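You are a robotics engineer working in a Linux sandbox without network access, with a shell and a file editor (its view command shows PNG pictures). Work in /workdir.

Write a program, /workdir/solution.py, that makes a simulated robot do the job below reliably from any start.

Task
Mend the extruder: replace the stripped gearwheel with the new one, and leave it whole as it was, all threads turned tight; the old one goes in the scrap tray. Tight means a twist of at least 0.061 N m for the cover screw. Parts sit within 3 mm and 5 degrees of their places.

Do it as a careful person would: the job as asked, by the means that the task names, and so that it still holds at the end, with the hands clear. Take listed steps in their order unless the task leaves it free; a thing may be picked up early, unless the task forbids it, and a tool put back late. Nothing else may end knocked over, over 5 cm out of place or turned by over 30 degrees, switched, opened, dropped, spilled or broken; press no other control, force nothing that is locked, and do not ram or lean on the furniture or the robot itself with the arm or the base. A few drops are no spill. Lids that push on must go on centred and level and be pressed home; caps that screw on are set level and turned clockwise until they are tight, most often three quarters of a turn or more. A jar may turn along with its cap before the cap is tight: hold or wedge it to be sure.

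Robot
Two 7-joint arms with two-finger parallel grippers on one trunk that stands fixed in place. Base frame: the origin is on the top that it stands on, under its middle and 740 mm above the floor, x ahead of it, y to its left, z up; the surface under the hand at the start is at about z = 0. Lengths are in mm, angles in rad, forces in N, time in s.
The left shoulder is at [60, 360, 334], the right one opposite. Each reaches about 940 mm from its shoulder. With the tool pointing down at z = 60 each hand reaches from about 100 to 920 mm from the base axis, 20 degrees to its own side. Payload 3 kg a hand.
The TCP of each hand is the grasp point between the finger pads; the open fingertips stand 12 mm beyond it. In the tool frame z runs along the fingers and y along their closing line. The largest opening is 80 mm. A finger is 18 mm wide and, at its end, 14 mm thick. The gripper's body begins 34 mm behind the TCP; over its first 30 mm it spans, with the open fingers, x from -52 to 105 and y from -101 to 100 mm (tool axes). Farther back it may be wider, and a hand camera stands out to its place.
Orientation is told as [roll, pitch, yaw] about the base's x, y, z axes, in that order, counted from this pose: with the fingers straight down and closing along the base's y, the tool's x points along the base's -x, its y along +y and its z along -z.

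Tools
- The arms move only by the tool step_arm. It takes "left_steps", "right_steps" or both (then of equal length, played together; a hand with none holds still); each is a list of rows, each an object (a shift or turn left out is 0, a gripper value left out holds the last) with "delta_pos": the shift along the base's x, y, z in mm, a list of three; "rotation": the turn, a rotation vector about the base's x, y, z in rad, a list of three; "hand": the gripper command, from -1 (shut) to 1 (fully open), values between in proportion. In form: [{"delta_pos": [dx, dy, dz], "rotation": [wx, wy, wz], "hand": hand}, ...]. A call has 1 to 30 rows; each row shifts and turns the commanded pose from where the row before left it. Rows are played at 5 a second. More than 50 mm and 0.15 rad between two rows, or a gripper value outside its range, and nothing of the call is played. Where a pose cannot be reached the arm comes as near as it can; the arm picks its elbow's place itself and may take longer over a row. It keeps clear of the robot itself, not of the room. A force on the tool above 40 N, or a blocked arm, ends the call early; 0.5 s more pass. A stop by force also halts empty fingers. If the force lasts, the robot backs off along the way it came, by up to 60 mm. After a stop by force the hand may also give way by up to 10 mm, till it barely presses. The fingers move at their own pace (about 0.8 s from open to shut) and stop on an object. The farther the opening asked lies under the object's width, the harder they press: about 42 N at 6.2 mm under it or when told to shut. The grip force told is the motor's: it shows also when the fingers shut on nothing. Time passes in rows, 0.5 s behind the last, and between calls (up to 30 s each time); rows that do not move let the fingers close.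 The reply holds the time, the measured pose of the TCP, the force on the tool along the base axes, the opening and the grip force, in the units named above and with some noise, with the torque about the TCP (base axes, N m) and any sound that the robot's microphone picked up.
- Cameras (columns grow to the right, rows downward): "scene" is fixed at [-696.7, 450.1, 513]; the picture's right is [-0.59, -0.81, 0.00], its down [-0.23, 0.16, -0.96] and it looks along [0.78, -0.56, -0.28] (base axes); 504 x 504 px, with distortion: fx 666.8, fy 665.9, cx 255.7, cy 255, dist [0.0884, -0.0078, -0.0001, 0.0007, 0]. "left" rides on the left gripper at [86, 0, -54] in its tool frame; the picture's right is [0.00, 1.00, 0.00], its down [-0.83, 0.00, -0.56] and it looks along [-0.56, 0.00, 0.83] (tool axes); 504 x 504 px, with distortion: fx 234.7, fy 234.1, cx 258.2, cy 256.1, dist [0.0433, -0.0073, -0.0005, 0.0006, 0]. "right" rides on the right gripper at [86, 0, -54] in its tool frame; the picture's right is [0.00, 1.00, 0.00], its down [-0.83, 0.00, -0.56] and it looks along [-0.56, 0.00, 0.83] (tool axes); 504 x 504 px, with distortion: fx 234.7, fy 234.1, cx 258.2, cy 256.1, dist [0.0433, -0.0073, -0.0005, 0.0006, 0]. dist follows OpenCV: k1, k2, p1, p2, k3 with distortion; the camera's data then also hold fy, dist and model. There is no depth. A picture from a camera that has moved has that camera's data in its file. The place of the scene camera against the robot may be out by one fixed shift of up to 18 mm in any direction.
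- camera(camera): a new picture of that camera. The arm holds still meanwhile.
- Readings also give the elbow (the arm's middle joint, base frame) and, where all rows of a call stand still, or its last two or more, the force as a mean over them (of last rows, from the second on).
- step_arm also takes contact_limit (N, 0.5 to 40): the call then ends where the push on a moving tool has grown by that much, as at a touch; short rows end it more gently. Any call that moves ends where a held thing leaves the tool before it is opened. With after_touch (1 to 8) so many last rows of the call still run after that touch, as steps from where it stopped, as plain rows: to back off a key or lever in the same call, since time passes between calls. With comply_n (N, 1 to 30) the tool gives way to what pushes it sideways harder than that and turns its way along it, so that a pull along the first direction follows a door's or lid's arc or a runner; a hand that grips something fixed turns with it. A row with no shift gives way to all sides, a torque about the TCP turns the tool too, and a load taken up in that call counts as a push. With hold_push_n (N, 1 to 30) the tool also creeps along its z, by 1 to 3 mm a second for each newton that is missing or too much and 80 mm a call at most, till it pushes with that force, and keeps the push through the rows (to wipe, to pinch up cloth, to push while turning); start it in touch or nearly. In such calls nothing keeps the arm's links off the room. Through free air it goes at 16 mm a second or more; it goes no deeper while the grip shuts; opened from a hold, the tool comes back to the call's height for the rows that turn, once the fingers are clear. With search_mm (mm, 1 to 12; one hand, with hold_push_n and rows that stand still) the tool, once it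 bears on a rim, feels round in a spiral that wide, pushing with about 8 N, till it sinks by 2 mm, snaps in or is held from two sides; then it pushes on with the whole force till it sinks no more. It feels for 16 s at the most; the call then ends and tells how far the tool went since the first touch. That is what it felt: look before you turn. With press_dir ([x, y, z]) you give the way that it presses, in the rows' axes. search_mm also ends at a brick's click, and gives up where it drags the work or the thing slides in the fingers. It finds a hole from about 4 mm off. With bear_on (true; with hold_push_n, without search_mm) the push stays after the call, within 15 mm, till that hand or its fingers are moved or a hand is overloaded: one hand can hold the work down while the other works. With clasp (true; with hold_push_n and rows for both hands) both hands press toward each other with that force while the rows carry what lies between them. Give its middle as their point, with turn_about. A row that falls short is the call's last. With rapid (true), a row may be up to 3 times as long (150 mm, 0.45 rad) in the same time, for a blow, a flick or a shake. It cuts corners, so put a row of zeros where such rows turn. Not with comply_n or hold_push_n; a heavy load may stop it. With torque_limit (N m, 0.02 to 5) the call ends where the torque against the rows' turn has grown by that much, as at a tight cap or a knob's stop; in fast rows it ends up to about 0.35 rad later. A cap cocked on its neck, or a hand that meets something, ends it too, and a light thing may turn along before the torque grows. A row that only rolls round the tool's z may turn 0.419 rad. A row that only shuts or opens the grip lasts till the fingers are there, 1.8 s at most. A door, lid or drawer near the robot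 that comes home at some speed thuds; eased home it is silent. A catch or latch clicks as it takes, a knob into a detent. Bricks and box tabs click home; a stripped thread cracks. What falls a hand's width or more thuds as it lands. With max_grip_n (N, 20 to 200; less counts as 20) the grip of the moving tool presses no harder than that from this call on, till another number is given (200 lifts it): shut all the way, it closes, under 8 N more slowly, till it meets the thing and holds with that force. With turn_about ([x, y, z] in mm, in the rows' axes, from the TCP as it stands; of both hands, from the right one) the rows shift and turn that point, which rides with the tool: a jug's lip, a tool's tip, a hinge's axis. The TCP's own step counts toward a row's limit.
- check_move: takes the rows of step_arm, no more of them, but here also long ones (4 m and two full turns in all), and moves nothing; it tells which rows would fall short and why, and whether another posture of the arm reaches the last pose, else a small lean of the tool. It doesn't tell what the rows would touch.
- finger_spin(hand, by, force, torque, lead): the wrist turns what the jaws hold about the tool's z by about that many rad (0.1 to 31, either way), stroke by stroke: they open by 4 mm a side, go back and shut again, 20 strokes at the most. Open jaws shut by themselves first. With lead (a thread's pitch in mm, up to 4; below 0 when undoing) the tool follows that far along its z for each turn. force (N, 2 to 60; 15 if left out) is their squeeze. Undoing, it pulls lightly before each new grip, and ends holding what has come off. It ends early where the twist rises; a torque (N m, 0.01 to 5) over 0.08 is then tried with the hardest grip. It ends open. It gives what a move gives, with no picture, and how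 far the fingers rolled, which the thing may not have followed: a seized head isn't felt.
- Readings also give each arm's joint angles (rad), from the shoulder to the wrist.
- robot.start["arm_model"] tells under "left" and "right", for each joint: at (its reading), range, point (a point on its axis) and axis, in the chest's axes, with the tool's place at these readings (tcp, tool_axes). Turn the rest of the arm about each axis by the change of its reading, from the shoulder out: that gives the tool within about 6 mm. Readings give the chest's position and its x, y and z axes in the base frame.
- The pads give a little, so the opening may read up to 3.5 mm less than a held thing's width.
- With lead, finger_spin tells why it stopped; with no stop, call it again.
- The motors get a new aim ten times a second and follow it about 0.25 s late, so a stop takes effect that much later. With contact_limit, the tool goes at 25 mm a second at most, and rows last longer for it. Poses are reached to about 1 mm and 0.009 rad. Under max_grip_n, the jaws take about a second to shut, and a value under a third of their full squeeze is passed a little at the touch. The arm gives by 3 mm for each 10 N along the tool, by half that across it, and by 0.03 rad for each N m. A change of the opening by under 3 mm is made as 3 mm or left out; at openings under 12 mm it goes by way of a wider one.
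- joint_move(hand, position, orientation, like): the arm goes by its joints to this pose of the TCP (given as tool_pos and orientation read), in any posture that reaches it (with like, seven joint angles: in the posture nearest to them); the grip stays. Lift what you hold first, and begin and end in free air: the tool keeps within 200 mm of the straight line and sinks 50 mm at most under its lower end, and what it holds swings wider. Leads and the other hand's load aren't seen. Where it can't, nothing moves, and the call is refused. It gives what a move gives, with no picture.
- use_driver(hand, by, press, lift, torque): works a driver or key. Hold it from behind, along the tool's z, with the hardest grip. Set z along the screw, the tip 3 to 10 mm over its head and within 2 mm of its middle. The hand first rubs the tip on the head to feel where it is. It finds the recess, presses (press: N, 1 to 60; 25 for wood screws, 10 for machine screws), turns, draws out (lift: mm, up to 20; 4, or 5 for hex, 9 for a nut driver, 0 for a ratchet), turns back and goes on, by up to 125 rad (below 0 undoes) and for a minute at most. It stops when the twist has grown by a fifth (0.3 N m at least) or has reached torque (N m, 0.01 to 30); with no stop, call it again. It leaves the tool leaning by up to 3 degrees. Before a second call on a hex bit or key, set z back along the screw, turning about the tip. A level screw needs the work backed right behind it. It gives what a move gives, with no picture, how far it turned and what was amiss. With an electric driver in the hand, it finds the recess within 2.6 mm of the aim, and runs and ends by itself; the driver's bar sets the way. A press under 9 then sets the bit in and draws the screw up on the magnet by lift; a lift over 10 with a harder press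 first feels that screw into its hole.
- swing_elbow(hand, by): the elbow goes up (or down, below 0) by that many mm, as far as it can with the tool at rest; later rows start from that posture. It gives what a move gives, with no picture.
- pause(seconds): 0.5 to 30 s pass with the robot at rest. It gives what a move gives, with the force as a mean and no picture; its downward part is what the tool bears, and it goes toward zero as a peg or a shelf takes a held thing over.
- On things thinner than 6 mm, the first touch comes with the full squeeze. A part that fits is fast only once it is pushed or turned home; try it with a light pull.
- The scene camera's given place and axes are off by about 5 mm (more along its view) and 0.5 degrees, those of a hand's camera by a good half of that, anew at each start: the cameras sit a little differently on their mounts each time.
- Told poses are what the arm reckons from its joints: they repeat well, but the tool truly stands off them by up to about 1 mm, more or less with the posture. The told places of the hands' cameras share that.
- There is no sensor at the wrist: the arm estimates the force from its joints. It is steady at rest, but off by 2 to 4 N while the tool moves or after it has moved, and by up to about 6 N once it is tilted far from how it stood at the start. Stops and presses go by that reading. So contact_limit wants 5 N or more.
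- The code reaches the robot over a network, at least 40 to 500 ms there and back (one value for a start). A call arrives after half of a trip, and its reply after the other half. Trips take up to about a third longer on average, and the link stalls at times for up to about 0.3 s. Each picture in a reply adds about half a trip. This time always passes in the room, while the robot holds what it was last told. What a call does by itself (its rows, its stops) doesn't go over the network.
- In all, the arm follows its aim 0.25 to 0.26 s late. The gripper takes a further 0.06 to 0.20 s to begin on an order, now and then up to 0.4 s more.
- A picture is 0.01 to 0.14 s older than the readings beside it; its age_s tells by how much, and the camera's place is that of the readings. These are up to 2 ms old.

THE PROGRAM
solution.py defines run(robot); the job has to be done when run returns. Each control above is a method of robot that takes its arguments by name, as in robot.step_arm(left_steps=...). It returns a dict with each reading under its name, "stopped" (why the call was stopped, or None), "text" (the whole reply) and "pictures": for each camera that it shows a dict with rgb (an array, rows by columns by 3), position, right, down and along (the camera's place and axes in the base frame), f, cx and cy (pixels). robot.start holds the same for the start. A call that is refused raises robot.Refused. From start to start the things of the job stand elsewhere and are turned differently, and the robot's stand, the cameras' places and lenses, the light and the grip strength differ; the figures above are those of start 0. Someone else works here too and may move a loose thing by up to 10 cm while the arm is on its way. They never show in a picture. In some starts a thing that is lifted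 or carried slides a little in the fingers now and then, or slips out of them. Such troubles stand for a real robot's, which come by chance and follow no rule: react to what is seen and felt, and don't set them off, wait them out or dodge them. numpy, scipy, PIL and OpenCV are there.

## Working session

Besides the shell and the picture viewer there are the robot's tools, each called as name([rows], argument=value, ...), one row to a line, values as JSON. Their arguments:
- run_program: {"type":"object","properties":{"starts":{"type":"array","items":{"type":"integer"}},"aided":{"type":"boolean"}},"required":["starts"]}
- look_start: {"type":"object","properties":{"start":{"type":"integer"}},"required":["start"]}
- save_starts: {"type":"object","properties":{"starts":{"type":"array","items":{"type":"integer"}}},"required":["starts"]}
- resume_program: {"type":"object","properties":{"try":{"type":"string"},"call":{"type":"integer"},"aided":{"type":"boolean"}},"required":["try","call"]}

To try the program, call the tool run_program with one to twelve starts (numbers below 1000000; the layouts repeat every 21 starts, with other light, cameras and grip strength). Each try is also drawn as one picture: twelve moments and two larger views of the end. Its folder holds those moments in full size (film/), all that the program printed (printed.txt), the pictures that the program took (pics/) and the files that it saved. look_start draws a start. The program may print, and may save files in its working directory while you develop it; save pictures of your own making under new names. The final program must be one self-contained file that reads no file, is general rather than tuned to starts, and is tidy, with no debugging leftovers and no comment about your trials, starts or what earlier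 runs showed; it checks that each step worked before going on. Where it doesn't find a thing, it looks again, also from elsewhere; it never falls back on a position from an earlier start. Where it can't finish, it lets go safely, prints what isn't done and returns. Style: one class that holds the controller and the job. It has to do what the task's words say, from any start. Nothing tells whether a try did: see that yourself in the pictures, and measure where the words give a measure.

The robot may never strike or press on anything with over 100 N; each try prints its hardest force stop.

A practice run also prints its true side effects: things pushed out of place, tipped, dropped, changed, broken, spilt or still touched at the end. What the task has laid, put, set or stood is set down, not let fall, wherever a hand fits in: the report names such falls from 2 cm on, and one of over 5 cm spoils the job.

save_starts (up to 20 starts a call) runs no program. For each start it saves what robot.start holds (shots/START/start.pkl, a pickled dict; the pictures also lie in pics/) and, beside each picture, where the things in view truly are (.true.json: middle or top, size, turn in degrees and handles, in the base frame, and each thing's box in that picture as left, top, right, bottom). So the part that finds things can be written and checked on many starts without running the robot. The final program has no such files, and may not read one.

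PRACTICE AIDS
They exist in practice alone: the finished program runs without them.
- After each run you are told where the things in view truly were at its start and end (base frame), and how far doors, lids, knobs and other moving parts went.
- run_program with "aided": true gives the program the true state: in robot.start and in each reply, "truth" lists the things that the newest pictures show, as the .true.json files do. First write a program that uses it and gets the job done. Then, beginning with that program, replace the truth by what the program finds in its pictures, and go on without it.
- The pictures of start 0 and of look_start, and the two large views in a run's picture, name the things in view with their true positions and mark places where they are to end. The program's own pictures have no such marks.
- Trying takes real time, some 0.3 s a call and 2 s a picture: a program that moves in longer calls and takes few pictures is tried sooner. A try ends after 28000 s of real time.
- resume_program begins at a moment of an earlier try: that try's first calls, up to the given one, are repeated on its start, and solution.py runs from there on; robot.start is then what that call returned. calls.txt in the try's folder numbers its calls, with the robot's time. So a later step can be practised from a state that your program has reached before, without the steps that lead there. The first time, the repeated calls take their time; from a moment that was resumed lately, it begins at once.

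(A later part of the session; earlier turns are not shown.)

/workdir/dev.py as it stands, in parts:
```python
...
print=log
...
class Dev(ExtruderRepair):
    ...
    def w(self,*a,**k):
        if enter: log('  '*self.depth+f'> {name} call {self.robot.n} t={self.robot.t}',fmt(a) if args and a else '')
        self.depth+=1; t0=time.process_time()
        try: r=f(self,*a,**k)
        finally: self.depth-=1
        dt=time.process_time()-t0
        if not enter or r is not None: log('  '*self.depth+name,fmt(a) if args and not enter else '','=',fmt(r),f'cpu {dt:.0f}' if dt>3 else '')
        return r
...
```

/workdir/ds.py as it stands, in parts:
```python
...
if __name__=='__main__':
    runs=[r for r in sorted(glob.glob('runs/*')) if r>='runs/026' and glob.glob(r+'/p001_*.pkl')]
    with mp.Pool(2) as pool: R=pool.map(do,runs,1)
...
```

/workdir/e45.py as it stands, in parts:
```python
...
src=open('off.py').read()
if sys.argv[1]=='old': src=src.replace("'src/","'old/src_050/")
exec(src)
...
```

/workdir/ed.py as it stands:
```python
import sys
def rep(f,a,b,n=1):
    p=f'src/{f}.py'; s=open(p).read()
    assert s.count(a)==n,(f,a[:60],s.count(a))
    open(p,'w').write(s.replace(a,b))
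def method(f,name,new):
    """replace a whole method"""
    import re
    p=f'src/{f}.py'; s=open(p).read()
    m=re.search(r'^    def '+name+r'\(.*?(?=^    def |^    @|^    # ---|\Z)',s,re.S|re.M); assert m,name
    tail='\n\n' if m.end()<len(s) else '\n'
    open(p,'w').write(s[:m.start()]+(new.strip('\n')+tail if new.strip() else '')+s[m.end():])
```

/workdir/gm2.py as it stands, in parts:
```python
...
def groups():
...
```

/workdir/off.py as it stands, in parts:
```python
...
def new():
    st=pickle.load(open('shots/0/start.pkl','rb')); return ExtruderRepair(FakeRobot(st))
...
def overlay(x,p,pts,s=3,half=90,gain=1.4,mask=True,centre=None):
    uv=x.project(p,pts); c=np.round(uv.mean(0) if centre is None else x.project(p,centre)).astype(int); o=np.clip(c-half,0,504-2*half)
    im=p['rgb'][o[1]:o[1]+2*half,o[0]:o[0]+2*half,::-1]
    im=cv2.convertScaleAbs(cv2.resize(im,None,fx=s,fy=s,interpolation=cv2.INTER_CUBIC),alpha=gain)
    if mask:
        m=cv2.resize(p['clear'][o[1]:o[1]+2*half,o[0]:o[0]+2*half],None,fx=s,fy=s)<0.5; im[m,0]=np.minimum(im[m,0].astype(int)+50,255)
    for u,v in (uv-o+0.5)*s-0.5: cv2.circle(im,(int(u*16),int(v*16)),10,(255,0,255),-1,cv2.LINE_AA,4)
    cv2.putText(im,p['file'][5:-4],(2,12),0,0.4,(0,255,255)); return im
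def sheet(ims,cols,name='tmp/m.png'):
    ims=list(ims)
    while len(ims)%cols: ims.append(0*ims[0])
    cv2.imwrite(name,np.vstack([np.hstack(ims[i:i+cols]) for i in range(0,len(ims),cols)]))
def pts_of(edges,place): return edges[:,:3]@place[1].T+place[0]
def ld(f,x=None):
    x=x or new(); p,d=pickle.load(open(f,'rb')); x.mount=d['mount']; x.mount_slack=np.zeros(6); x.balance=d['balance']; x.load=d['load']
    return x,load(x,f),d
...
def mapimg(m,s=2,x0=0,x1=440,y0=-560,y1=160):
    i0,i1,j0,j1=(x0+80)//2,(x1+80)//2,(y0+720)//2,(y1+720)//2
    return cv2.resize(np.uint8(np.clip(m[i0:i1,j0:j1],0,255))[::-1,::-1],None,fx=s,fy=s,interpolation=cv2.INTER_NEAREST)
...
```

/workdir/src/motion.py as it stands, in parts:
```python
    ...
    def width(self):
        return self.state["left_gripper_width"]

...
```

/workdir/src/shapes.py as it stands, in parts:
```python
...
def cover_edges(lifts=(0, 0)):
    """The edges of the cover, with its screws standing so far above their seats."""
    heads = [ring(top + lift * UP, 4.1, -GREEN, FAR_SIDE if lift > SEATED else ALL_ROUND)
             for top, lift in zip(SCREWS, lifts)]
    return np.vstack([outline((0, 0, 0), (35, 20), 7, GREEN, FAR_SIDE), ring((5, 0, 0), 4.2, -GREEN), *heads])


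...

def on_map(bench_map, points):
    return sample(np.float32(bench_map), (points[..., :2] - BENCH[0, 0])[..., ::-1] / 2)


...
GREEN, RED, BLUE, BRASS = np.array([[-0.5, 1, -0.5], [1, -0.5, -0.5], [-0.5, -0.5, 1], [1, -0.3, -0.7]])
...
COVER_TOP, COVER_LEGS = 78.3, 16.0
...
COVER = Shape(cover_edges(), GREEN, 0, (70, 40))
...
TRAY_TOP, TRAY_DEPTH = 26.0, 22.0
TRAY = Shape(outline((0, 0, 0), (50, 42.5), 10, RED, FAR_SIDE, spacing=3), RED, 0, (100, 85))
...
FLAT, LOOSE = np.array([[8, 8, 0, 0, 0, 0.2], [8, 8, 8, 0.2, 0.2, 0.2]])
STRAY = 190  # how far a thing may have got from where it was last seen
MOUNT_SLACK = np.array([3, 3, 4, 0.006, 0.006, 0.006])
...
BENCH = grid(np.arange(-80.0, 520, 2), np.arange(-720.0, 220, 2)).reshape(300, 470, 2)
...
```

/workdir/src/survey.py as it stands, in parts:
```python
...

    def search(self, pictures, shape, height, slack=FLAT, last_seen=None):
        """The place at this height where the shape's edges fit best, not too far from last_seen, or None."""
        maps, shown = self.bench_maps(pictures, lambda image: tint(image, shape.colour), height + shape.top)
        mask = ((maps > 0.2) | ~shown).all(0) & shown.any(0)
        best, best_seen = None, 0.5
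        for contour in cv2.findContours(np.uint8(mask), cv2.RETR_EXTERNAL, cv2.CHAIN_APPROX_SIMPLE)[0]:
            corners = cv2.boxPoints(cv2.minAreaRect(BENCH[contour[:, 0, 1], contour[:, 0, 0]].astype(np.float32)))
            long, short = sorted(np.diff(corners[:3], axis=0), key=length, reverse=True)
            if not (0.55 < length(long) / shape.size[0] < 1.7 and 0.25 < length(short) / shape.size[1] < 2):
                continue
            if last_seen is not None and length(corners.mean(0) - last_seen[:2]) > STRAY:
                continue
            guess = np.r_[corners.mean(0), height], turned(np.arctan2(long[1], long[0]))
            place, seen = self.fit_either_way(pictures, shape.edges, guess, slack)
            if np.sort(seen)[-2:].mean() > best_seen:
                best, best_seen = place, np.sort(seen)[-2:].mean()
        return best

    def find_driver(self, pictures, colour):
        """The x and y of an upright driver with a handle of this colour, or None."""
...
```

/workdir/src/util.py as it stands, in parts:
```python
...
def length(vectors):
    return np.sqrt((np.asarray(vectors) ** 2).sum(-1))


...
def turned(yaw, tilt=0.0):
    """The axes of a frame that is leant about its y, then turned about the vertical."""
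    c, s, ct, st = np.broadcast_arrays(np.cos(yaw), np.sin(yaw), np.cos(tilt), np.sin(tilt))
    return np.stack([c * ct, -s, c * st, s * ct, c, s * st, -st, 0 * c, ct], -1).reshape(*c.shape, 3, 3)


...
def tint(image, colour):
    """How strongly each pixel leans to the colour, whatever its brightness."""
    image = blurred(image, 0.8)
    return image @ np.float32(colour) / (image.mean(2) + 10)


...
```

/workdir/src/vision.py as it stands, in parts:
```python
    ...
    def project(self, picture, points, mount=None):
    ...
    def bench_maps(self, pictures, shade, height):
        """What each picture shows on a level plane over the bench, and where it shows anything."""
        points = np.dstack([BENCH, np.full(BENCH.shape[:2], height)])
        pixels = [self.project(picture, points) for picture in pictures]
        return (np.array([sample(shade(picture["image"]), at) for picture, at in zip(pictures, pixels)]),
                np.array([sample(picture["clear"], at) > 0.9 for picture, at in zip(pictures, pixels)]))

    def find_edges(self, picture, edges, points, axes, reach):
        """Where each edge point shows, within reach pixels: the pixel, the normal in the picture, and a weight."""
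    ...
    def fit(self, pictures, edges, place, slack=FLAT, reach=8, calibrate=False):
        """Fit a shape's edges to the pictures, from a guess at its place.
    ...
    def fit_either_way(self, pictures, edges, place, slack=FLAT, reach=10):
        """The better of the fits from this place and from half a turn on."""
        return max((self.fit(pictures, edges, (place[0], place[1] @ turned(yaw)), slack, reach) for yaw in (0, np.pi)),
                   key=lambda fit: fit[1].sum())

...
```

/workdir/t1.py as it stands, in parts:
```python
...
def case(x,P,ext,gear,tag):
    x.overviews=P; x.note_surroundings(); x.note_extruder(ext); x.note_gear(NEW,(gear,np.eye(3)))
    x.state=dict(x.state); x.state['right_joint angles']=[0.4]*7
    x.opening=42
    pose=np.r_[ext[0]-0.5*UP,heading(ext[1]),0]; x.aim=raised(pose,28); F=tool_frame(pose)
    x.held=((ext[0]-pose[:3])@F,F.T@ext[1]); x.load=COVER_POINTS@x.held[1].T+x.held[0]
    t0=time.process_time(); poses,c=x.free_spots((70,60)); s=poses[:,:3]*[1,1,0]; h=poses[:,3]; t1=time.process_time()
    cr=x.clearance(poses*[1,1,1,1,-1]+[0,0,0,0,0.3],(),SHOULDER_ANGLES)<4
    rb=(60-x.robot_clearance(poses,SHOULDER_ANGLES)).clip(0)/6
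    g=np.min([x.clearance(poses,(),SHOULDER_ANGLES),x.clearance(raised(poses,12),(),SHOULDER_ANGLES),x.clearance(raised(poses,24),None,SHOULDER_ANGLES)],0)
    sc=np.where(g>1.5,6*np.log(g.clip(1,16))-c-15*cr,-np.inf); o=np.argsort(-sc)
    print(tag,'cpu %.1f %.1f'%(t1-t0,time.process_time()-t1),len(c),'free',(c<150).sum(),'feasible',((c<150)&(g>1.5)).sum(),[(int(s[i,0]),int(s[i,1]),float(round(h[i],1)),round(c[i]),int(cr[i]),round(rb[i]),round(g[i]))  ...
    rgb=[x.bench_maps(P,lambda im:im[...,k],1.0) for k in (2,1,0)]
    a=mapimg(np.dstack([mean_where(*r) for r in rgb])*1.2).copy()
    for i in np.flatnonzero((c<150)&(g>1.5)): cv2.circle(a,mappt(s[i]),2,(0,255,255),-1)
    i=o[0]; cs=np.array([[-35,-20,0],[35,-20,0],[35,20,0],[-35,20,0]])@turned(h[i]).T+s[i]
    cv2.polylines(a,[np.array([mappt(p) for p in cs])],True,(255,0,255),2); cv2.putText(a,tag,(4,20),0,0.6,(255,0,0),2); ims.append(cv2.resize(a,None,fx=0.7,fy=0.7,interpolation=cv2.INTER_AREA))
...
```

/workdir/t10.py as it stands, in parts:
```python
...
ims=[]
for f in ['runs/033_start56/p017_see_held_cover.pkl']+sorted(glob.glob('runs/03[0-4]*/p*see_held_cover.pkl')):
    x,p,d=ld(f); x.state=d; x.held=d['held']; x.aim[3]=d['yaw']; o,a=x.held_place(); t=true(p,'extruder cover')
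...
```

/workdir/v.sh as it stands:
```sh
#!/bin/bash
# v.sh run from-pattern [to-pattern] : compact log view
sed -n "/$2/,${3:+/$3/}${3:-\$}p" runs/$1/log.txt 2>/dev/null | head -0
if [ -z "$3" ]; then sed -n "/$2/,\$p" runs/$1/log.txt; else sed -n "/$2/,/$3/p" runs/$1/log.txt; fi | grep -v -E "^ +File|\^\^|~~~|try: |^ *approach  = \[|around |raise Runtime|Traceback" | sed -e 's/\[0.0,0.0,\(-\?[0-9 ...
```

run_program(starts=[209,104,85,66], aided=true)

```text
start 209: the program ran to its end; ended at 302 s after 181 calls; force stops 0; side effects: none; picture: runs/051_start209/film.png
truly, at the start (base frame, mm): gearwheel middle [98.0, -106.0, 16.0], turned 178.0 degrees; extruder cover middle [203.0, -155.0, 70.0], turned -90.0 degrees; cover screw middle [203.0, -128.0, 75.0], turned -90.0 degrees; cover screw middle [203.0, -182.0, 75.0], turned -90.0 degrees; scrap top [198.0, -5.0, 4.0], turned -90.0 degrees; red hex driver middle [242.0, -349.0, 78.0], turned -89.0 degrees; extruder leaflet middle [416.0, -192.0, 133.0], turned -85.0 degrees; tool stand middle [208.0, -304.0, 23.0], turned -89.0 degrees; purple knob middle [175.0, -501.0, 10.0], turned -75.0 degrees; mailer leaflet middle [504.0, -710.0, 133.0], turned -90.0 degrees; blue hex driver middle [313.0, 140.0, 83.0], turned -90.0 degrees; brown mailer left lid wing middle [226.0, -602.0, 2.0], turned to 0.0 degrees (shut 90.0, open 0.0); brown mailer tuck flap middle [310.0, -710.0, 2.0], turned to -0.0 degrees (shut 90.0, open 0.0); extruder body middle [203.0, -155.0, 37.0], turned -90.0 degrees; brown mailer lid middle [225.0, -710.0, 2.0], turned to -0.0 degrees (shut 90.0, open 0.0)
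truly, at the end (base frame, mm): gearwheel middle [98.0, -106.0, 16.0], turned 178.0 degrees; extruder cover middle [120.0, -176.0, 8.0], turned -96.0 degrees; cover screw middle [124.0, -150.0, 13.0], turned 107.0 degrees; cover screw middle [118.0, -203.0, 13.0], turned 20.0 degrees; stripped gearwheel middle [203.0, -161.0, 62.0], turned -90.0 degrees; scrap top [198.0, -5.0, 4.0], turned -90.0 degrees; blue hex driver middle [313.0, 140.0, 83.0], turned -90.0 degrees; extruder leaflet middle [416.0, -192.0, 133.0], turned -85.0 degrees; extruder body middle [204.0, -156.0, 37.0], turned -89.0 degrees; scrap tray middle [198.0, -5.0, 13.0], turned -90.0 degrees; red hex driver middle [242.0, -349.0, 78.0], turned -89.0 degrees; fan grille middle [208.0, 155.0, 16.0], turned -90.0 degrees; tool stand middle [208.0, -304.0, 23.0], turned -89.0 degrees; cowl screw middle [203.0, 229.0, 17.0], turned -90.0 degrees; front cowl middle [295.0, 255.0, 15.0], turned -90.0 degrees; cowl screw middle [203.0, 271.0, 17.0], turned -90.0 degrees
truly, parts that move: brown mailer left lid wing turns from 90 (shut) to 0 (open) degrees: 0 at the start, 0 to 0 on the way, 0 at the end; brown mailer tuck flap turns from 90 (shut) to 0 (open) degrees: -0 at the start, -0 to -0 on the way, -0 at the end; brown mailer lid turns from 90 (shut) to 0 (open) degrees: -0 at the start, -0 to -0 on the way, -0 at the end; brown mailer left inner wall turns from 90 (shut) to 0 (open) degrees: 0 at the start, 0 to 0 on the way, 0 at the end; brown mailer left back ear turns from 90 (shut) to 0 (open) degrees: 0 at the start, 0 to 0 on the way, 0 at the end

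start 104: the program ran to its end; ended at 837 s after 436 calls; force stops 0; side effects: none; picture: runs/051_start104/film.png
truly, at the start (base frame, mm): extruder cover middle [203.0, -155.0, 70.0], turned -90.0 degrees; cover screw middle [203.0, -128.0, 75.0], turned -90.0 degrees; cover screw middle [203.0, -182.0, 75.0], turned -90.0 degrees; stripped gearwheel middle [203.0, -160.0, 62.0], turned -90.0 degrees; scrap top [198.0, -5.0, 4.0], turned -90.0 degrees; red hex driver middle [242.0, -349.0, 78.0], turned -89.0 degrees; extruder leaflet middle [416.0, -192.0, 133.0], turned -85.0 degrees; purple knob middle [175.0, -501.0, 10.0], turned -75.0 degrees; brown mailer left lid wing middle [226.0, -602.0, 2.0], turned to 0.0 degrees (shut 90.0, open 0.0); tool stand middle [208.0, -304.0, 23.0], turned -89.0 degrees; mailer leaflet middle [504.0, -710.0, 133.0], turned -90.0 degrees; brown mailer tuck flap middle [310.0, -710.0, 2.0], turned to -0.0 degrees (shut 90.0, open 0.0); brown mailer lid middle [224.0, -710.0, 2.0], turned to -0.0 degrees (shut 90.0, open 0.0); brown mailer back wall middle [136.0, -710.0, 2.0], turned to -0.0 degrees (shut 90.0, open 0.0); brown mailer left outer wall middle [45.0, -582.0, 2.0], turned to 0.0 degrees (shut 90.0, open 0.0); extruder body middle [203.0, -155.0, 37.0], turned -90.0 degrees
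truly, at the end (base frame, mm): gearwheel middle [203.0, -159.0, 62.0], turned 135.0 degrees; extruder cover middle [203.0, -154.0, 70.0], turned -91.0 degrees; cover screw middle [204.0, -127.0, 75.0], turned -149.0 degrees; cover screw middle [203.0, -181.0, 75.0], turned 99.0 degrees; stripped gearwheel middle [198.0, -5.0, 20.0], turned -65.0 degrees; scrap top [198.0, -5.0, 4.0], turned -90.0 degrees; extruder leaflet middle [416.0, -192.0, 133.0], turned -85.0 degrees; extruder body middle [203.0, -154.0, 37.0], turned -91.0 degrees; scrap tray middle [198.0, -5.0, 13.0], turned -90.0 degrees; red hex driver middle [242.0, -349.0, 78.0], turned -89.0 degrees; tool stand middle [208.0, -304.0, 23.0], turned -89.0 degrees; brown mailer right inner wall middle [45.0, -902.0, 2.0], turned to 0.0 degrees (shut 90.0, open 0.0); brown mailer right wall top middle [45.0, -870.0, 2.0], turned to 0.0 degrees (shut 90.0, open 0.0); blue pulley middle [175.0, -918.0, 10.0], turned -90.0 degrees; brown mailer right outer wall middle [45.0, -838.0, 2.0], turned to 0.0 degrees (shut 90.0, open 0.0); brown mailer right front ear middle [-44.0, -832.0, 2.0], turned to -0.0 degrees (shut 90.0, open 0.0)
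truly, parts that move: brown mailer left lid wing turns from 90 (shut) to 0 (open) degrees: 0 at the start, 0 to 0 on the way, 0 at the end; brown mailer tuck flap turns from 90 (shut) to 0 (open) degrees: -0 at the start, -0 to -0 on the way, -0 at the end; brown mailer lid turns from 90 (shut) to 0 (open) degrees: -0 at the start, -0 to -0 on the way, -0 at the end; brown mailer back wall turns from 90 (shut) to 0 (open) degrees: -0 at the start, -0 to -0 on the way, -0 at the end; brown mailer left outer wall turns from 90 (shut) to 0 (open) degrees: 0 at the start, 0 to 0 on the way, 0 at the end; light switch rocker turns from -7 (shut) to 7 (open) degrees: 7 at the start, 7 to 7 on the way, 7 at the end; brown mailer left inner wall turns from 90 (shut) to 0 (open) degrees: 0 at the start, 0 to 0 on the way, 0 at the end; brown mailer left wall top turns from 90 (shut) to 0 (open) degrees: 0 at the start, 0 to 0 on the way, 0 at the end

start 85: the program ran to its end; ended at 656 s after 410 calls; force stops 0; side effects: none; picture: runs/051_start85/film.png
truly, at the start (base frame, mm): gearwheel middle [337.0, -282.0, 16.0], turned -37.0 degrees; extruder cover middle [253.0, -155.0, 70.0], turned -90.0 degrees; cover screw middle [253.0, -128.0, 75.0], turned -90.0 degrees; cover screw middle [253.0, -182.0, 75.0], turned -90.0 degrees; stripped gearwheel middle [253.0, -160.0, 62.0], turned -90.0 degrees; scrap top [248.0, -5.0, 4.0], turned -90.0 degrees; extruder leaflet middle [476.0, -183.0, 133.0], turned -88.0 degrees; red hex driver middle [237.0, -366.0, 78.0], turned -105.0 degrees; blue hex driver middle [363.0, 140.0, 83.0], turned -90.0 degrees; purple knob middle [225.0, -501.0, 10.0], turned -75.0 degrees; brown mailer left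 lid wing middle [276.0, -602.0, 2.0], turned to 0.0 degrees (shut 90.0, open 0.0); tool stand middle [217.0, -313.0, 23.0], turned -105.0 degrees; mailer leaflet middle [554.0, -710.0, 133.0], turned -90.0 degrees; extruder body middle [253.0, -155.0, 37.0], turned -90.0 degrees; brown mailer left back ear middle [184.0, -588.0, 2.0], turned to 0.0 degrees (shut 90.0, open 0.0); scrap tray middle [248.0, -5.0, 13.0], turned -90.0 degrees
truly, at the end (base frame, mm): gearwheel middle [253.0, -159.0, 62.0], turned -111.0 degrees; extruder cover middle [253.0, -154.0, 70.0], turned -90.0 degrees; cover screw middle [253.0, -127.0, 75.0], turned -143.0 degrees; cover screw middle [253.0, -181.0, 75.0], turned -77.0 degrees; stripped gearwheel middle [248.0, -4.0, 20.0], turned -85.0 degrees; scrap top [248.0, -5.0, 4.0], turned -90.0 degrees; extruder body middle [253.0, -154.0, 37.0], turned -90.0 degrees; scrap tray middle [248.0, -5.0, 13.0], turned -90.0 degrees; extruder leaflet middle [476.0, -183.0, 133.0], turned -88.0 degrees; red hex driver middle [237.0, -366.0, 78.0], turned -105.0 degrees; tool stand middle [217.0, -313.0, 23.0], turned -105.0 degrees
truly, parts that move: brown mailer left lid wing turns from 90 (shut) to 0 (open) degrees: 0 at the start, 0 to 0 on the way, 0 at the end; brown mailer left back ear turns from 90 (shut) to 0 (open) degrees: 0 at the start, 0 to 0 on the way, 0 at the end; brown mailer left inner wall turns from 90 (shut) to 0 (open) degrees: 0 at the start, 0 to 0 on the way, 0 at the end; brown mailer left wall top turns from 90 (shut) to 0 (open) degrees: 0 at the start, 0 to 0 on the way, 0 at the end; brown mailer tuck flap turns from 90 (shut) to 0 (open) degrees: -0 at the start, -0 to -0 on the way, -0 at the end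; brown mailer lid turns from 90 (shut) to 0 (open) degrees: -0 at the start, -0 to -0 on the way, -0 at the end

start 66: the program ran to its end; ended at 682 s after 411 calls; force stops 0; side effects: none; picture: runs/051_start66/film.png
truly, at the start (base frame, mm): gearwheel middle [39.0, -180.0, 16.0], turned 84.0 degrees; extruder cover middle [203.0, -155.0, 70.0], turned -90.0 degrees; scrap top [198.0, -5.0, 4.0], turned -90.0 degrees; mailer leaflet middle [504.0, -710.0, 133.0], turned -90.0 degrees; red hex driver middle [265.0, -379.0, 78.0], turned -85.0 degrees; extruder leaflet middle [450.0, -171.0, 133.0], turned -87.0 degrees; brown mailer tuck flap middle [310.0, -710.0, 2.0], turned to -0.0 degrees (shut 90.0, open 0.0); brown mailer left lid wing middle [226.0, -602.0, 2.0], turned to 0.0 degrees (shut 90.0, open 0.0); brown mailer lid middle [225.0, -710.0, 2.0], turned to -0.0 degrees (shut 90.0, open 0.0); blue hex driver middle [313.0, 140.0, 83.0], turned -90.0 degrees; tool stand middle [227.0, -336.0, 23.0], turned -85.0 degrees; brown mailer right lid wing middle [226.0, -818.0, 2.0], turned to 0.0 degrees (shut 90.0, open 0.0); brown mailer left outer wall middle [45.0, -582.0, 2.0], turned to 0.0 degrees (shut 90.0, open 0.0)
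truly, at the end (base frame, mm): gearwheel middle [203.0, -159.0, 62.0], turned 50.0 degrees; extruder cover middle [203.0, -154.0, 70.0], turned -90.0 degrees; cover screw middle [203.0, -127.0, 75.0], turned -150.0 degrees; cover screw middle [203.0, -181.0, 75.0], turned 27.0 degrees; stripped gearwheel middle [198.0, -6.0, 20.0], turned -68.0 degrees; scrap top [198.0, -5.0, 4.0], turned -90.0 degrees; extruder body middle [203.0, -154.0, 37.0], turned -90.0 degrees; scrap tray middle [198.0, -5.0, 13.0], turned -90.0 degrees; extruder leaflet middle [450.0, -171.0, 133.0], turned -87.0 degrees; fan grille middle [208.0, 155.0, 16.0], turned -90.0 degrees; red hex driver middle [265.0, -379.0, 78.0], turned -85.0 degrees; tool stand middle [227.0, -336.0, 23.0], turned -85.0 degrees
truly, parts that move: brown mailer tuck flap turns from 90 (shut) to 0 (open) degrees: -0 at the start, -0 to -0 on the way, -0 at the end; brown mailer left lid wing turns from 90 (shut) to 0 (open) degrees: 0 at the start, 0 to 0 on the way, 0 at the end; brown mailer lid turns from 90 (shut) to 0 (open) degrees: -0 at the start, -0 to -0 on the way, -0 at the end; brown mailer right lid wing turns from 90 (shut) to 0 (open) degrees: 0 at the start, 0 to 0 on the way, 0 at the end; brown mailer left outer wall turns from 90 (shut) to 0 (open) degrees: 0 at the start, 0 to 0 on the way, 0 at the end; brown mailer left inner wall turns from 90 (shut) to 0 (open) degrees: 0 at the start, 0 to 0 on the way, 0 at the end; brown mailer left wall top turns from 90 (shut) to 0 (open) degrees: 0 at the start, 0 to 0 on the way, 0 at the end; brown mailer left back ear turns from 90 (shut) to 0 (open) degrees: 0 at the start, 0 to 0 on the way, 0 at the end
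```

```bash
cd /workdir; W=220 ./v.sh 051_start209 'scrap_old_gear' | head -70
```

```text
(no output)
```

```bash
cd /workdir && cat v.sh; tail -60 runs/051_start209/log.txt | cut -c1-230
```

```text
#!/bin/bash
# v.sh run from-pattern [to-pattern] : compact log view
sed -n "/$2/,${3:+/$3/}${3:-\$}p" runs/$1/log.txt 2>/dev/null | head -0
if [ -z "$3" ]; then sed -n "/$2/,\$p" runs/$1/log.txt; else sed -n "/$2/,/$3/p" runs/$1/log.txt; fi | grep -v -E "^ +File|\^\^|~~~|try: |^ *approach  = \[|around |raise Runtime|Traceback" | sed -e 's/\[0.0,0.0,\(-\?[0-9.]*\)\]/\1/g; s/^ *//; s/ call [0-9]*//; s/  */ /g; s/-0\.0\b/0/g; s/\b0\.0\b/0/g' | cut -c1-${W:-170}
      hold  = True 
    grip_cover  = True 
    load_weight () = 0.50 
    load_weight () = 1.00 
      pic17 call 144 t=247.7 [204.1,-156.5,103.6,-1.55,0.0] w=39.5 cov[204,-156,98]y-89t0 scr[204,-129,103]y115t0 scr[204,-183,103]y32t0
      fit  = (<[203.8,-156.2,106.2] [-0.1,-0.3,-89.4]> [0.63]) 
      fit  = (<[203.8,-156.3,106.1] [-0.1,-0.4,-89.4]> [0.63]) 
    see_held_cover () = 0.13 
  lift_off_cover  = True 
  > set_aside call 144 t=247.7 
    ! call 146 t=250.8 step_arm {'stopped': 'stopped in row 9 (left hand): the held thing left the tool; the commanded pose is now the measured one'} [106.3, -180.1, 68.5] [0.9, 0.8, -0.1]
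    approach  = None 
  > pick_up_cover call 148 t=253.2 
    > find_cover call 148 t=253.2 
      > see_cover call 148 t=253.2 
        approach  = [105.73,-190.19,74.05,-1.6,0.0] 
        pic18 call 151 t=254.3 [105.9,-190.0,74.0,-1.6,0.0] w=55.9 cov[120,-176,8]y-96t0 scr[124,-150,13]y107t0 scr[118,-203,13]y20t0
        approach  = [107.3,-179.35,74.96,-2.8,-0.2] 
        pic19 call 154 t=258.1 [107.6,-179.6,75.4,-2.8,-0.2] w=55.9
        fit  = (<[106.3,-178.8,22.0] [-1.0,18.3,-117.2]> [0.13,0.07]) 
        fit  = (<[106.3,-180.6,20.5] [-1.3,-19.9,63.2]> [0.14,0.05]) 
      see_cover  = False 
      > survey call 154 t=258.1 
        pic20 call 158 t=266.2 [290.0,-60.1,380.1,0.0,0.45] w=55.9
        pic21 call 161 t=268.6 [299.1,-299.8,344.8,0.0,0.35] w=55.9
        pic22 call 164 t=274.2 [260.7,-180.0,380.1,-3.1,0.35] w=55.9
        around red[243.47,-349.91] lea[413.96,-192.21] tra[197.81,-5.09]
        fit  = (<[202.5,-157.9,51.7] [3.8,-6.4,89.6]> [0.36,0.35,0.22]) 
        fit  = (<[202.5,-158.0,51.7] [-3.8,6.9,-90.5]> [0.36,0.35,0.21]) 
      search  = None 
        fit  = (<[204.2,-155.5,61.1] [-3.4,-13.8,-88.3]> [0.38,0.4,0.17]) 
        fit  = (<[203.7,-155.8,59.4] [3.1,11.4,91.6]> [0.37,0.43,0.18]) 
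      search  = None 
        fit  = (<[203.4,-155.7,57.8] [3.2,10.0,91.5]> [0.35,0.44,0.18]) 
        fit  = (<[202.6,-158.0,51.9] [-3.7,6.9,-90.5]> [0.36,0.35,0.21]) 
      search  = None 
        fit  = (<[203.6,-155.8,58.7] [3.1,10.8,91.5]> [0.36,0.43,0.18]) 
        fit  = (<[203.6,-155.9,58.7] [-3.0,-10.5,-88.5]> [0.36,0.43,0.18]) 
      search  = None 
      > survey call 164 t=274.2 
        pic23 call 167 t=281.7 [290.3,-59.7,379.6,0.01,0.45] w=55.9
        pic24 call 170 t=284.0 [299.6,-300.2,345.0,0.0,0.35] w=55.9
        pic25 call 173 t=289.7 [259.7,-179.9,380.5,-3.1,0.35] w=55.9
        pic26 call 176 t=293.8 [289.7,-369.8,349.7,-1.59,0.0] w=55.9
        pic27 call 179 t=297.3 [329.8,39.7,379.7,-0.79,0.3] w=55.9
        around red[243.2,-349.46] lea[413.96,-192.21] tra[197.68,-5.28]
        fit  = (<[221.7,-156.2,59.3] [80.7,-2.9,90.2]> [0.46,0.46,0.33,0.0,0.42]) 
        fit  = (<[221.6,-155.4,59.7] [-80.3,1.4,-89.6]> [0.46,0.46,0.34,0.0,0.41]) 
      search  = None 
      search  = None 
        fit  = (<[202.9,-154.9,53.7] [3.6,5.4,91.5]> [0.32,0.39,0.14,0.0,0.43]) 
        fit  = (<[203.0,-158.2,54.2] [-2.5,5.2,-89.7]> [0.37,0.34,0.19,0.0,0.46]) 
      search  = None 
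        fit  = (<[203.0,-156.7,54.1] [3.6,-0.8,90.8]> [0.32,0.35,0.2,0.0,0.46]) 
        fit  = (<[203.0,-158.2,54.5] [-2.5,5.6,-89.8]> [0.37,0.34,0.19,0.0,0.48]) 
      search  = None 
Stopped, as the cover was not found with its top showing. Not done: taking off the cover, scrapping the stripped gearwheel, fitting the new gearwheel, putting on the cover, tightening the screws, setting the extruder back in its p
> withdraw call 179 t=297.3 
mount [-2.47  1.46 -7.21  0.28 -0.11 -0.55]
END 181 301.8
```

```bash
cd /workdir && export OMP_NUM_THREADS=1 OPENBLAS_NUM_THREADS=1 && cat > e49.py <<'EOF'
exec(open('off.py').read())
x=new(); run='runs/051_start209'; L=lambda n: ld(glob.glob(f'{run}/p{n:03d}_*.pkl')[0],x)[1]
P=[L(n) for n in range(18,28)]; pl=(np.array([120,-176,16.]),turned(np.radians(-96)))
ims=[overlay(x,p,pts_of(COVER.edges,pl),s=1.4 if 0 else 1,half=125,mask=True) for p in P[:2]]+[cv2.resize(overlay(x,p,pts_of(COVER.edges,pl)[::4],s=2,half=62),(250,250)) for p in P[2:5]+P[8:]]
for ov in (P[2:5],):
    maps,shown=x.bench_maps(ov,lambda im:tint(im,GREEN),18.); mask=((maps>0.2)|~shown).all(0)&shown.any(0)
    for m in [*((maps>0.2)*200+~shown*80),mask*255]: ims.append(cv2.cvtColor(mapimg(m,2,40,290,-290,-40),cv2.COLOR_GRAY2BGR))
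sheet(ims,4)
EOF
python3 e49.py; sed -n 61,140p src/vision.py
```

```text
    def find_edges(self, picture, edges, points, axes, reach):
        """Where each edge point shows, within reach pixels: the pixel, the normal in the picture, and a weight."""
        pixels, normals = self.project(picture, points), edges[:, 3:6] @ axes.T
        across = self.project(picture, points + 0.3 * normals) - pixels
        along = unit(self.project(picture, points + 0.3 * np.cross(normals, axes[:, 2])) - pixels)
        across = unit(across - (across * along).sum(1)[:, None] * along)
        steps = np.arange(-reach - 1, reach + 1.01, 0.5)
        line = pixels[:, None] + steps[:, None] * across[:, None]
        profile = sum(sample(picture["image"], line + side * along[:, None]) for side in (-0.8, 0, 0.8)) / 3
        profile = (profile * edges[:, None, 6:9]).sum(-1) * 70 / (profile.mean((1, 2))[:, None] + 15)
        fall = np.maximum(profile[:, :-4] - profile[:, 4:], 0) * (sample(picture["clear"], line).min(1) > 0.5)[:, None]
        steps = steps[2:-2]
        peak = steps[(fall * np.exp(-0.5 * (steps / (1.2 * reach)) ** 2)).argmax(1)]
        near = (np.abs(steps - peak[:, None]) < 1.6) * fall
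        near = np.maximum(near - 0.5 * near.max(1, keepdims=True), 0) + 1e-9
        found = pixels + across * ((near * steps).sum(1) / near.sum(1))[:, None]
        facing = (edges[:, 3:5] * unit((self.camera_place(picture)[0] - points) @ axes[:, :2])).sum(1)
        in_view = sample(picture["clear"], pixels[:, None])[:, 0] > 0.5
        shown = in_view & (edges[:, 9] < facing) & (facing < edges[:, 10])
        return found, across, shown * np.clip((2 * near.max(1) - 4) / 10, 0, 1), shown

    def fit(self, pictures, edges, place, slack=FLAT, reach=8, calibrate=False):
        """Fit a shape's edges to the pictures, from a guess at its place.

        slack tells how far the guess may be off, as a shift and a turn along its own axes.
        Returns the place, and for each picture the share of the edges that were seen.
        """
        slack = np.r_[slack, self.mount_slack]
        mount = self.mount

        def posed(change):
            change = change * slack
            origin, axes = place[0] + place[1] @ change[:3], place[1] @ cv2.Rodrigues(change[3:6].copy())[0]
            return edges[:, :3] @ axes.T + origin, origin, axes, mount + change[6:]

        def misses(change):
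            points, _, _, trial_mount = posed(change)
            return [((self.project(picture, points, trial_mount) - pixels) * across).sum(1)
                    for picture, (pixels, across, _, _) in zip(pictures, found)]

        change = np.zeros(len(slack))
        for pixels_off in [reach] * 2 + [r for r in (6, 4, 3) if r < reach] + [2, 2]:
            points, _, axes, self.mount = posed(change)
            found = [self.find_edges(picture, edges, points, axes, pixels_off) for picture in pictures]
            weights = np.concatenate([weight for _, _, weight, _ in found])
            for _ in range(3):
                miss = np.concatenate(misses(change))
                slopes = np.stack([(np.concatenate(misses(change + 1e-3 * step)) - miss) / 1e-3 if free else 0 * miss
                                   for step, free in zip(np.eye(len(slack)), slack)], 1)
                weighed = slopes.T * weights / (1 + (miss / (0.25 * pixels_off)) ** 2)
                change = change - np.linalg.solve(weighed @ slopes + np.eye(len(slack)), weighed @ miss + change)
        _, origin, axes, self.mount = posed(change)
        seen = [((np.abs(miss) < 0.9) * weight).sum() / max(shown.sum(), 40)
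                for miss, (_, _, weight, shown) in zip(misses(change), found)]
        self.mount = self.mount if calibrate else mount
        return (origin, axes), np.array(seen)

    def fit_either_way(self, pictures, edges, place, slack=FLAT, reach=10):
        """The better of the fits from this place and from half a turn on."""
        return max((self.fit(pictures, edges, (place[0], place[1] @ turned(yaw)), slack, reach) for yaw in (0, np.pi)),
                   key=lambda fit: fit[1].sum())

    def confirm(self, edges, place):
        """Where a thing is by one picture from here, or None if it is not about where it was noted."""
        found, seen = self.fit([self.past_load(self.picture())], edges, place, reach=9)
        return found if seen[0] > (0.25 if length(found[0] - place[0]) < 1.5 else 0.45) else None

    def screw_lifts(self, pictures, place):
        """How far each screw stands above its seat in the cover, by where the far rim of its head shows."""
        lifts = np.arange(-1, 9, 0.1)
        scores = 0
        for picture in pictures:
            green = tint(picture["image"], GREEN)
            tops = (SCREWS[:, None] + lifts[:, None] * UP) @ place[1].T + place[0]
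            away = place[0] - self.camera_place(picture)[0]
            arc = turned(np.arctan2(away[1], away[0]) + np.linspace(-1, 1, 9))[:, :, 0]
            inside, outside = (sample(green, self.project(picture, tops.reshape(-1, 1, 3) + radius * arc))
                               for radius in (3.8, 5.0))
            scores = scores + (outside - inside).mean(1).reshape(2, -1)
        return lifts[scores.argmax(1)]
```

View /workdir/tmp/m.png

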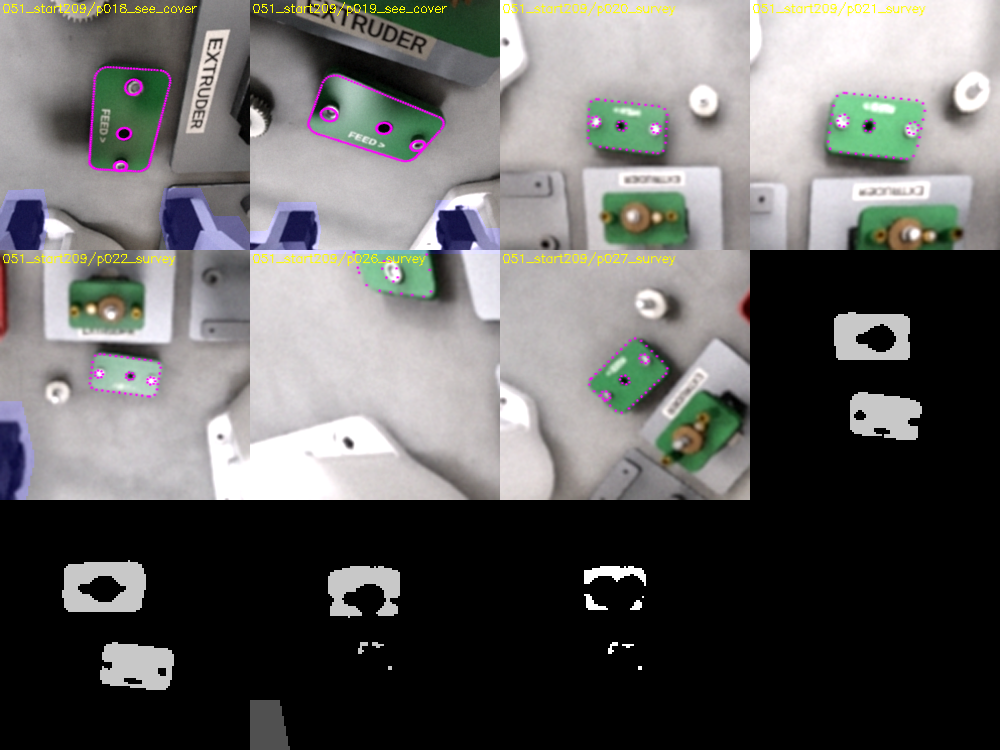

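```bash
cd /workdir && export OMP_NUM_THREADS=1 OPENBLAS_NUM_THREADS=1 && python3 - <<'EOF'
from ed import *
method('survey','search','''    def search(self, pictures, shape, height, slack=FLAT, last_seen=None):
        """The place at this height where the shape's edges fit best, not too far from last_seen, or None.

        Its colour need not show in every picture, since a glare or another thing may hide it.
        """
        maps, shown = self.bench_maps(pictures, lambda image: tint(image, shape.colour), height + shape.top)
        coloured = (maps > 0.2) & shown
        best, best_seen = None, 0.5
        for mask in [(coloured | ~shown).all(0) & shown.any(0), *coloured]:
            for middle, yaw in patches(mask, shape.size):
                if last_seen is not None and length(middle - last_seen[:2]) > STRAY:
                    continue
                place, seen = self.fit_either_way(pictures, shape.edges, (np.r_[middle, height], turned(yaw)), slack)
                if np.sort(seen)[-2:].mean() > best_seen:
                    best, best_seen = place, np.sort(seen)[-2:].mean()
            if best_seen > 0.75:
                break
        return best
''')
rep('shapes','''def on_map(''','''def patches(mask, size):
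    """The middle and the yaw of each patch on a map of the bench that has roughly this length and width."""
    for contour in cv2.findContours(np.uint8(mask), cv2.RETR_EXTERNAL, cv2.CHAIN_APPROX_SIMPLE)[0]:
        corners = cv2.boxPoints(cv2.minAreaRect(BENCH[contour[:, 0, 1], contour[:, 0, 0]].astype(np.float32)))
        long, short = sorted(np.diff(corners[:3], axis=0), key=length, reverse=True)
        if 0.55 < length(long) / size[0] < 1.7 and 0.25 < length(short) / size[1] < 2:
            yield corners.mean(0), np.arctan2(long[1], long[0])


def on_map(''')
EOF
cat > e50.py <<'EOF'
import sys
src=open('off.py').read()
if sys.argv[1]=='old': src=src.replace("'src/","'old/src_050/")
exec(src)
import multiprocessing as mp
def do(run):
    fs=sorted(glob.glob(run+'/p[0-9][0-9][0-9]_survey.pkl')); ns=[int(f.split('/')[-1][1:4]) for f in fs]; out=[]; groups=[]
    for f,n in zip(fs,ns):
        if groups and n==groups[-1][-1][1]+1 and len(groups[-1])<3: groups[-1].append((f,n))
        else: groups.append([(f,n)])
    for gi,g in enumerate(groups[:5]):
        if len(g)<3: continue
        x=new(); P=[ld(f,x)[1] for f,n in g]
        if length(P[0]['hand'][0]-[290,-60,380])>10: continue
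        if gi==0: x.mount_slack=MOUNT_SLACK
        T={t['name']:t for p in P for t in p['truth']}; t0=time.process_time()
        c=T.get('extruder cover'); tr=T.get('scrap tray') or T.get('scrap')
        if tr and gi<2:
            pl=x.search(P,TRAY,TRAY_TOP); out.append(('tray',g[0][0],None if pl is None else length(pl[0][:2]-tr['centre'][:2]),time.process_time()-t0,0))
        t0=time.process_time()
        if c and gi==0:
            pl=x.search(P,COVER,COVER_TOP); out.append(('ext',g[0][0],None if pl is None else length(pl[0][:2]-c['centre'][:2]),time.process_time()-t0,0))
        elif c and c['centre'][2]<50 and c['tilt']<100:
            pl=x.search(P,COVER,18,LOOSE,np.array(c['centre'])); out.append(('cov',g[0][0],None if pl is None else length(pl[0][:2]-c['centre'][:2]),time.process_time()-t0,c['tilt']))
    return out
runs=[r for r in sorted(glob.glob('runs/*')) if r>='runs/033' and not 'runs/049'<r<'runs/051' and glob.glob(r+'/p001_*.pkl')]
with mp.Pool(2) as pool: R=sum(pool.map(do,runs,1),[])
for k in ('tray','ext','cov'):
    r=[a for a in R if a[0]==k]; print(k,len(r),'cpu %.1f'%np.mean([a[3] for a in r]),'med err',np.median([a[2] for a in r if a[2] is not None]).round(1),[(a[1][5:-11],a[2] and round(a[2]),a[4]) for a in r if a[2] is None or a[2]>8])
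EOF
time python3 e50.py old; time python3 e50.py new
```

```text
tray 122 cpu 0.5 med err 0.8 []
ext 68 cpu 0.9 med err 0.7 []
cov 22 cpu 0.3 med err 1.0 [('033_start49/p041', None, 0), ('037_start51/p031', 136, 0), ('048_start209/p036', None, 0), ('048_start209/p059', 180, 0), ('048_start209/p097', 180, 0), ('051_start209/p020', None, 0), ('051_start209/p023', None, 0)]
tray 122 cpu 0.5 med err 0.8 []
ext 68 cpu 1.0 med err 0.7 []
cov 22 cpu 0.7 med err 0.9 [('033_start49/p041', None, 0)]
real	1m5.373s
user	2m4.095s
sys	0m2.694s

real	1m16.320s
user	2m26.941s
sys	0m2.649s
```

```bash
cd /workdir && grep -n -E "pic(39|4[0-6]) " runs/033_start49/log.txt | cut -c1-200; python3 dg.py 051 | cut -c1-400
```

```text
162:    pic39 call 222 t=390.7 [253.5,-158.7,116.6,-3.2,-0.2] w=37.2
170:  pic40 call 225 t=408.0 [231.3,-152.6,106.6,-3.19,0.2] w=37.2
173:    pic41 call 228 t=414.5 [290.5,-59.8,379.7,0.0,0.45] w=37.2
174:    pic42 call 231 t=417.3 [299.5,-299.7,344.7,0.0,0.35] w=37.2 scr[177,94,13]y-46t0
175:    pic43 call 234 t=423.6 [260.3,-179.8,379.6,-3.09,0.36] w=37.2 scr[123,93,13]y16t0
181:  pic44 call 237 t=428.7 [252.2,-185.7,101.4,-1.59,0.4] w=37.2
185:    pic45 call 240 t=432.8 [149.6,72.5,71.2,-1.59,0.21] w=37.2
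187:    pic46 call 243 t=437.6 [128.1,95.6,71.1,-3.19,0.2] w=37.2
051_start104 survey 
  take_off_cover@45 ts(0 7.50) [4.2,0.4] ts(1 7.00) weak0.33 [4.3,4.9] survey lift_offC gripC W1.30 W2.60 weak0.58 weak0.59 set_aside weak0.33 weak0.34 weak0.33 weak0.04 t13.2 
  scrap_old_gear@313 find grip put_in_tray t24.5 find 
  fit_new_gear@364 find grip insert feel_home t70.0 t70.0 find 
  put_on_cover@416 pick_upC findC seeC ref gripC ref weak0.4 weak0.42 weak0.43 weak0.16 weak0.58 weak0.56 seatC feel_home t77.2 t77.1 
  tighten_screws@465 ts(0 -6.50) weak0.5 weak0.54 survey weak0.52 weak0.52 survey [0.8,4.9] ts(1 -6.50) weak0.58 [0.7,0.4] ts(1 -1.50) weak0.53 TQ ts(0 -1.87) TQ [0.3,0.4] shift_extruder gripC The extruder is mended. 
  withdraw@833 END 436 836.7
051_start209 survey 
  take_off_cover@36 ts(0 7.50) [4.2,0.4] ts(1 7.00) weak0.45 [4.0,4.5] survey lift_offC gripC W0.50 W1.00 set_aside {'stopped': 'stopped in row 9 (left hand): the held thing left the tool; the commanded pose} approach=None pick_upC findC seeC see_cover=False survey search=None search=None search=None search=None survey search=None search=None search=None search=None Stopped, as the cover was not f
  withdraw@297 END 181 301.8
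051_start66 survey 
  take_off_cover@37 ts(0 7.50) [4.5,0.4] ts(1 7.00) weak0.4 [4.4,4.6] survey lift_offC gripC W0.70 W0.20 set_aside weak0.38 weak0.37 weak0.13 weak0.17 t13.4 
  scrap_old_gear@264 find grip put_in_tray t24.4 find 
  fit_new_gear@313 find ref grip insert feel_home t68.3 t68.3 find 
  put_on_cover@378 pick_upC findC seeC gripC weak0.37 weak0.39 weak0.04 weak0.14 weak0.55 weak0.55 seatC feel_home t78.2 t78.0 t82.5 t82.4 t78.3 t78.0 t78.1 t75.7 
  tighten_screws@435 ts(0 -6.50) [0.1,4.5] ts(1 -6.50) [0.4,0.3] ts(1 -1.37) TQ ts(0 -1.50) TQ [0.3,0.3] shift_extruder gripC The extruder is mended. 
  withdraw@680 END 411 682.2
051_start85 survey 
  take_off_cover@37 ts(0 7.50) [4.1,0.6] ts(1 6.75) weak0.44 [4.0,4.6] survey lift_offC gripC W2.70 W2.80 set_aside weak0.41 weak0.42 weak0.42 weak0.13 t13.0 
  scrap_old_gear@262 find grip put_in_tray t24.4 find 
  fit_new_gear@302 find grip insert feel_home t67.1 t67.1 find 
  put_on_cover@349 pick_upC findC seeC gripC weak0.46 weak0.46 weak0.46 weak0.13 weak0.59 weak0.59 seatC feel_home t75.8 t75.8 
  tighten_screws@387 ts(0 -6.50) weak0.52 weak0.51 [0.6,4.5] ts(1 -6.50) weak0.48 weak0.49 [0.8,0.3] ts(1 -1.37) TQ ts(0 -2.00) TQ [0.2,0.3] shift_extruder gripC The extruder is mended. 
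  withdraw@653 END 410 655.6
```

```bash
cd /workdir && W=200 ./v.sh 051_start104 'tighten_screws' 'turn_screw.*(1' | head -60
```

```text
> tighten_screws t=465.3 
> turn_screw t=465.3 (0 -6.50)
pic44 t=472.2 [203.0,-127.5,114.3,0.55,0] w=16.5 new[203,-159,62]y136t0 cov[204,-155,70]y-89t0 scr[203,-128,80]y114t0 scr[204,-182,80]y1t0 bod[203,-155,37]y-89t0
fit = (<[203.6,-154.4,78.3] -89.0> [0.87]) 
lower ([203.17,-127.45,96.7,0.55,0]) = -0.00 
[6.1 0.05][6.4 0.13][6.1 0.16][6.4 0.16][6.7 0.08][6.4 0.17][7.0 0.14][7.0 -0.01] turn_screw = False 
pic45 t=558.5 [205.2,-154.3,137.0,-3.2,-0.19] w=15.9 new[204,-159,62]y137t0 cov[204,-154,70]y-89t0 scr[203,-127,75]y-143t0 scr[204,-181,80]y1t0 bod[203,-154,37]y-89t0
fit = (<[203.6,-154.1,78.3] -89.5> [0.5]) 
pic46 t=561.4 [182.1,-153.0,132.9,-3.2,0.2] w=15.9
fit = (<[203.8,-154.4,78.3] -89.5> [0.54]) 
> survey t=561.4 
pic47 t=568.6 [290.4,-60.9,380.3,0,0.45] w=15.9
pic48 t=572.1 [299.8,-300.4,344.6,0,0.35] w=15.9
pic49 t=579.3 [260.0,-179.5,380.5,-3.1,0.36] w=15.9
fit = (<[364.3,-198.1,78.3] 85.6> [0.32,0.28,0.19]) 
fit = (<[364.6,-196.4,78.3] -96.3> [0.24,0.31,0.1]) 
fit = (<[204.3,-153.8,78.3] 90.4> [0.6,0.64,0.27]) 
fit = (<[204.2,-154.2,78.3] -89.5> [0.75,0.84,0.36]) 
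search = <[204.2,-154.2,78.3] -89.5> 
pic50 t=585.1 [203.2,-175.8,132.9,-1.6,0.2] w=15.9
fit = (<[204.1,-154.6,78.3] -89.4> [0.71]) 
pic51 t=590.0 [205.7,-154.7,136.9,-3.2,-0.2] w=15.9
fit = (<[203.7,-154.0,78.3] -89.7> [0.52]) 
pic52 t=592.9 [182.7,-152.8,133.2,-3.2,0.2] w=15.9
fit = (<[204.1,-154.1,78.3] -89.7> [0.52]) 
> survey t=592.9 
pic53 t=600.0 [290.3,-60.4,380.3,0,0.45] w=15.9
pic54 t=603.8 [299.6,-300.2,345.0,0,0.36] w=15.9
pic55 t=610.7 [259.8,-179.9,380.2,-3.1,0.35] w=15.9
fit = (<[364.1,-197.9,78.3] 84.4> [0.31,0.28,0.14]) 
fit = (<[364.4,-196.2,78.3] -97.1> [0.24,0.32,0.11]) 
fit = (<[204.0,-153.6,78.3] 90.3> [0.59,0.6,0.29]) 
fit = (<[204.1,-154.0,78.3] -89.2> [0.74,0.78,0.39]) 
search = <[204.1,-154.0,78.3] -89.2> 
pic56 t=616.6 [203.3,-175.4,132.9,-1.59,0.21] w=15.9
fit = (<[204.3,-154.5,78.3] -89.5> [0.69]) 
screw_lifts = [0.8,4.9] 
> turn_screw t=616.6 (1 -6.50)
```

```bash
cd /workdir && export OMP_NUM_THREADS=1 OPENBLAS_NUM_THREADS=1 && cat > e51.py <<'EOF'
exec(open('off.py').read())
x=new(); ims=[]
for run,n,pl in (('051_start104',45,[203.6,-154.1,-89.5]),('051_start104',46,[203.8,-154.4,-89.5]),('051_start104',50,[204.1,-154.6,-89.4]),('051_start104',51,[203.7,-154,-89.7])):
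    x,p,d=ld(glob.glob(f'runs/{run}/p{n:03d}_*.pkl')[0],x); place=(np.r_[pl[:2],78.3],turned(np.radians(pl[2]))); E=cover_edges((0,4.4))
    place,seen=x.fit([p],E,place); pts=pts_of(E,place); f,ac,w,sh=x.find_edges(p,E,pts,place[1],2); miss=((x.project(p,pts)-f)*ac).sum(1)
    ims.append(overlay(x,p,pts[sh&(w>0.6)&(abs(miss)<0.9)],s=3,half=80,centre=place[0],gain=1.1)); print(seen,sh.sum(),w[sh].mean(),(abs(miss[sh])<0.9).mean())
sheet(ims,2)
EOF
python3 e51.py
```

```text
[0.5] 163 0.4966053555742812 0.9877300613496932
[0.54] 167 0.5666692906461643 0.9341317365269461
[0.71] 187 0.744515196146879 0.893048128342246
[0.52] 163 0.532997995955495 0.9815950920245399
```

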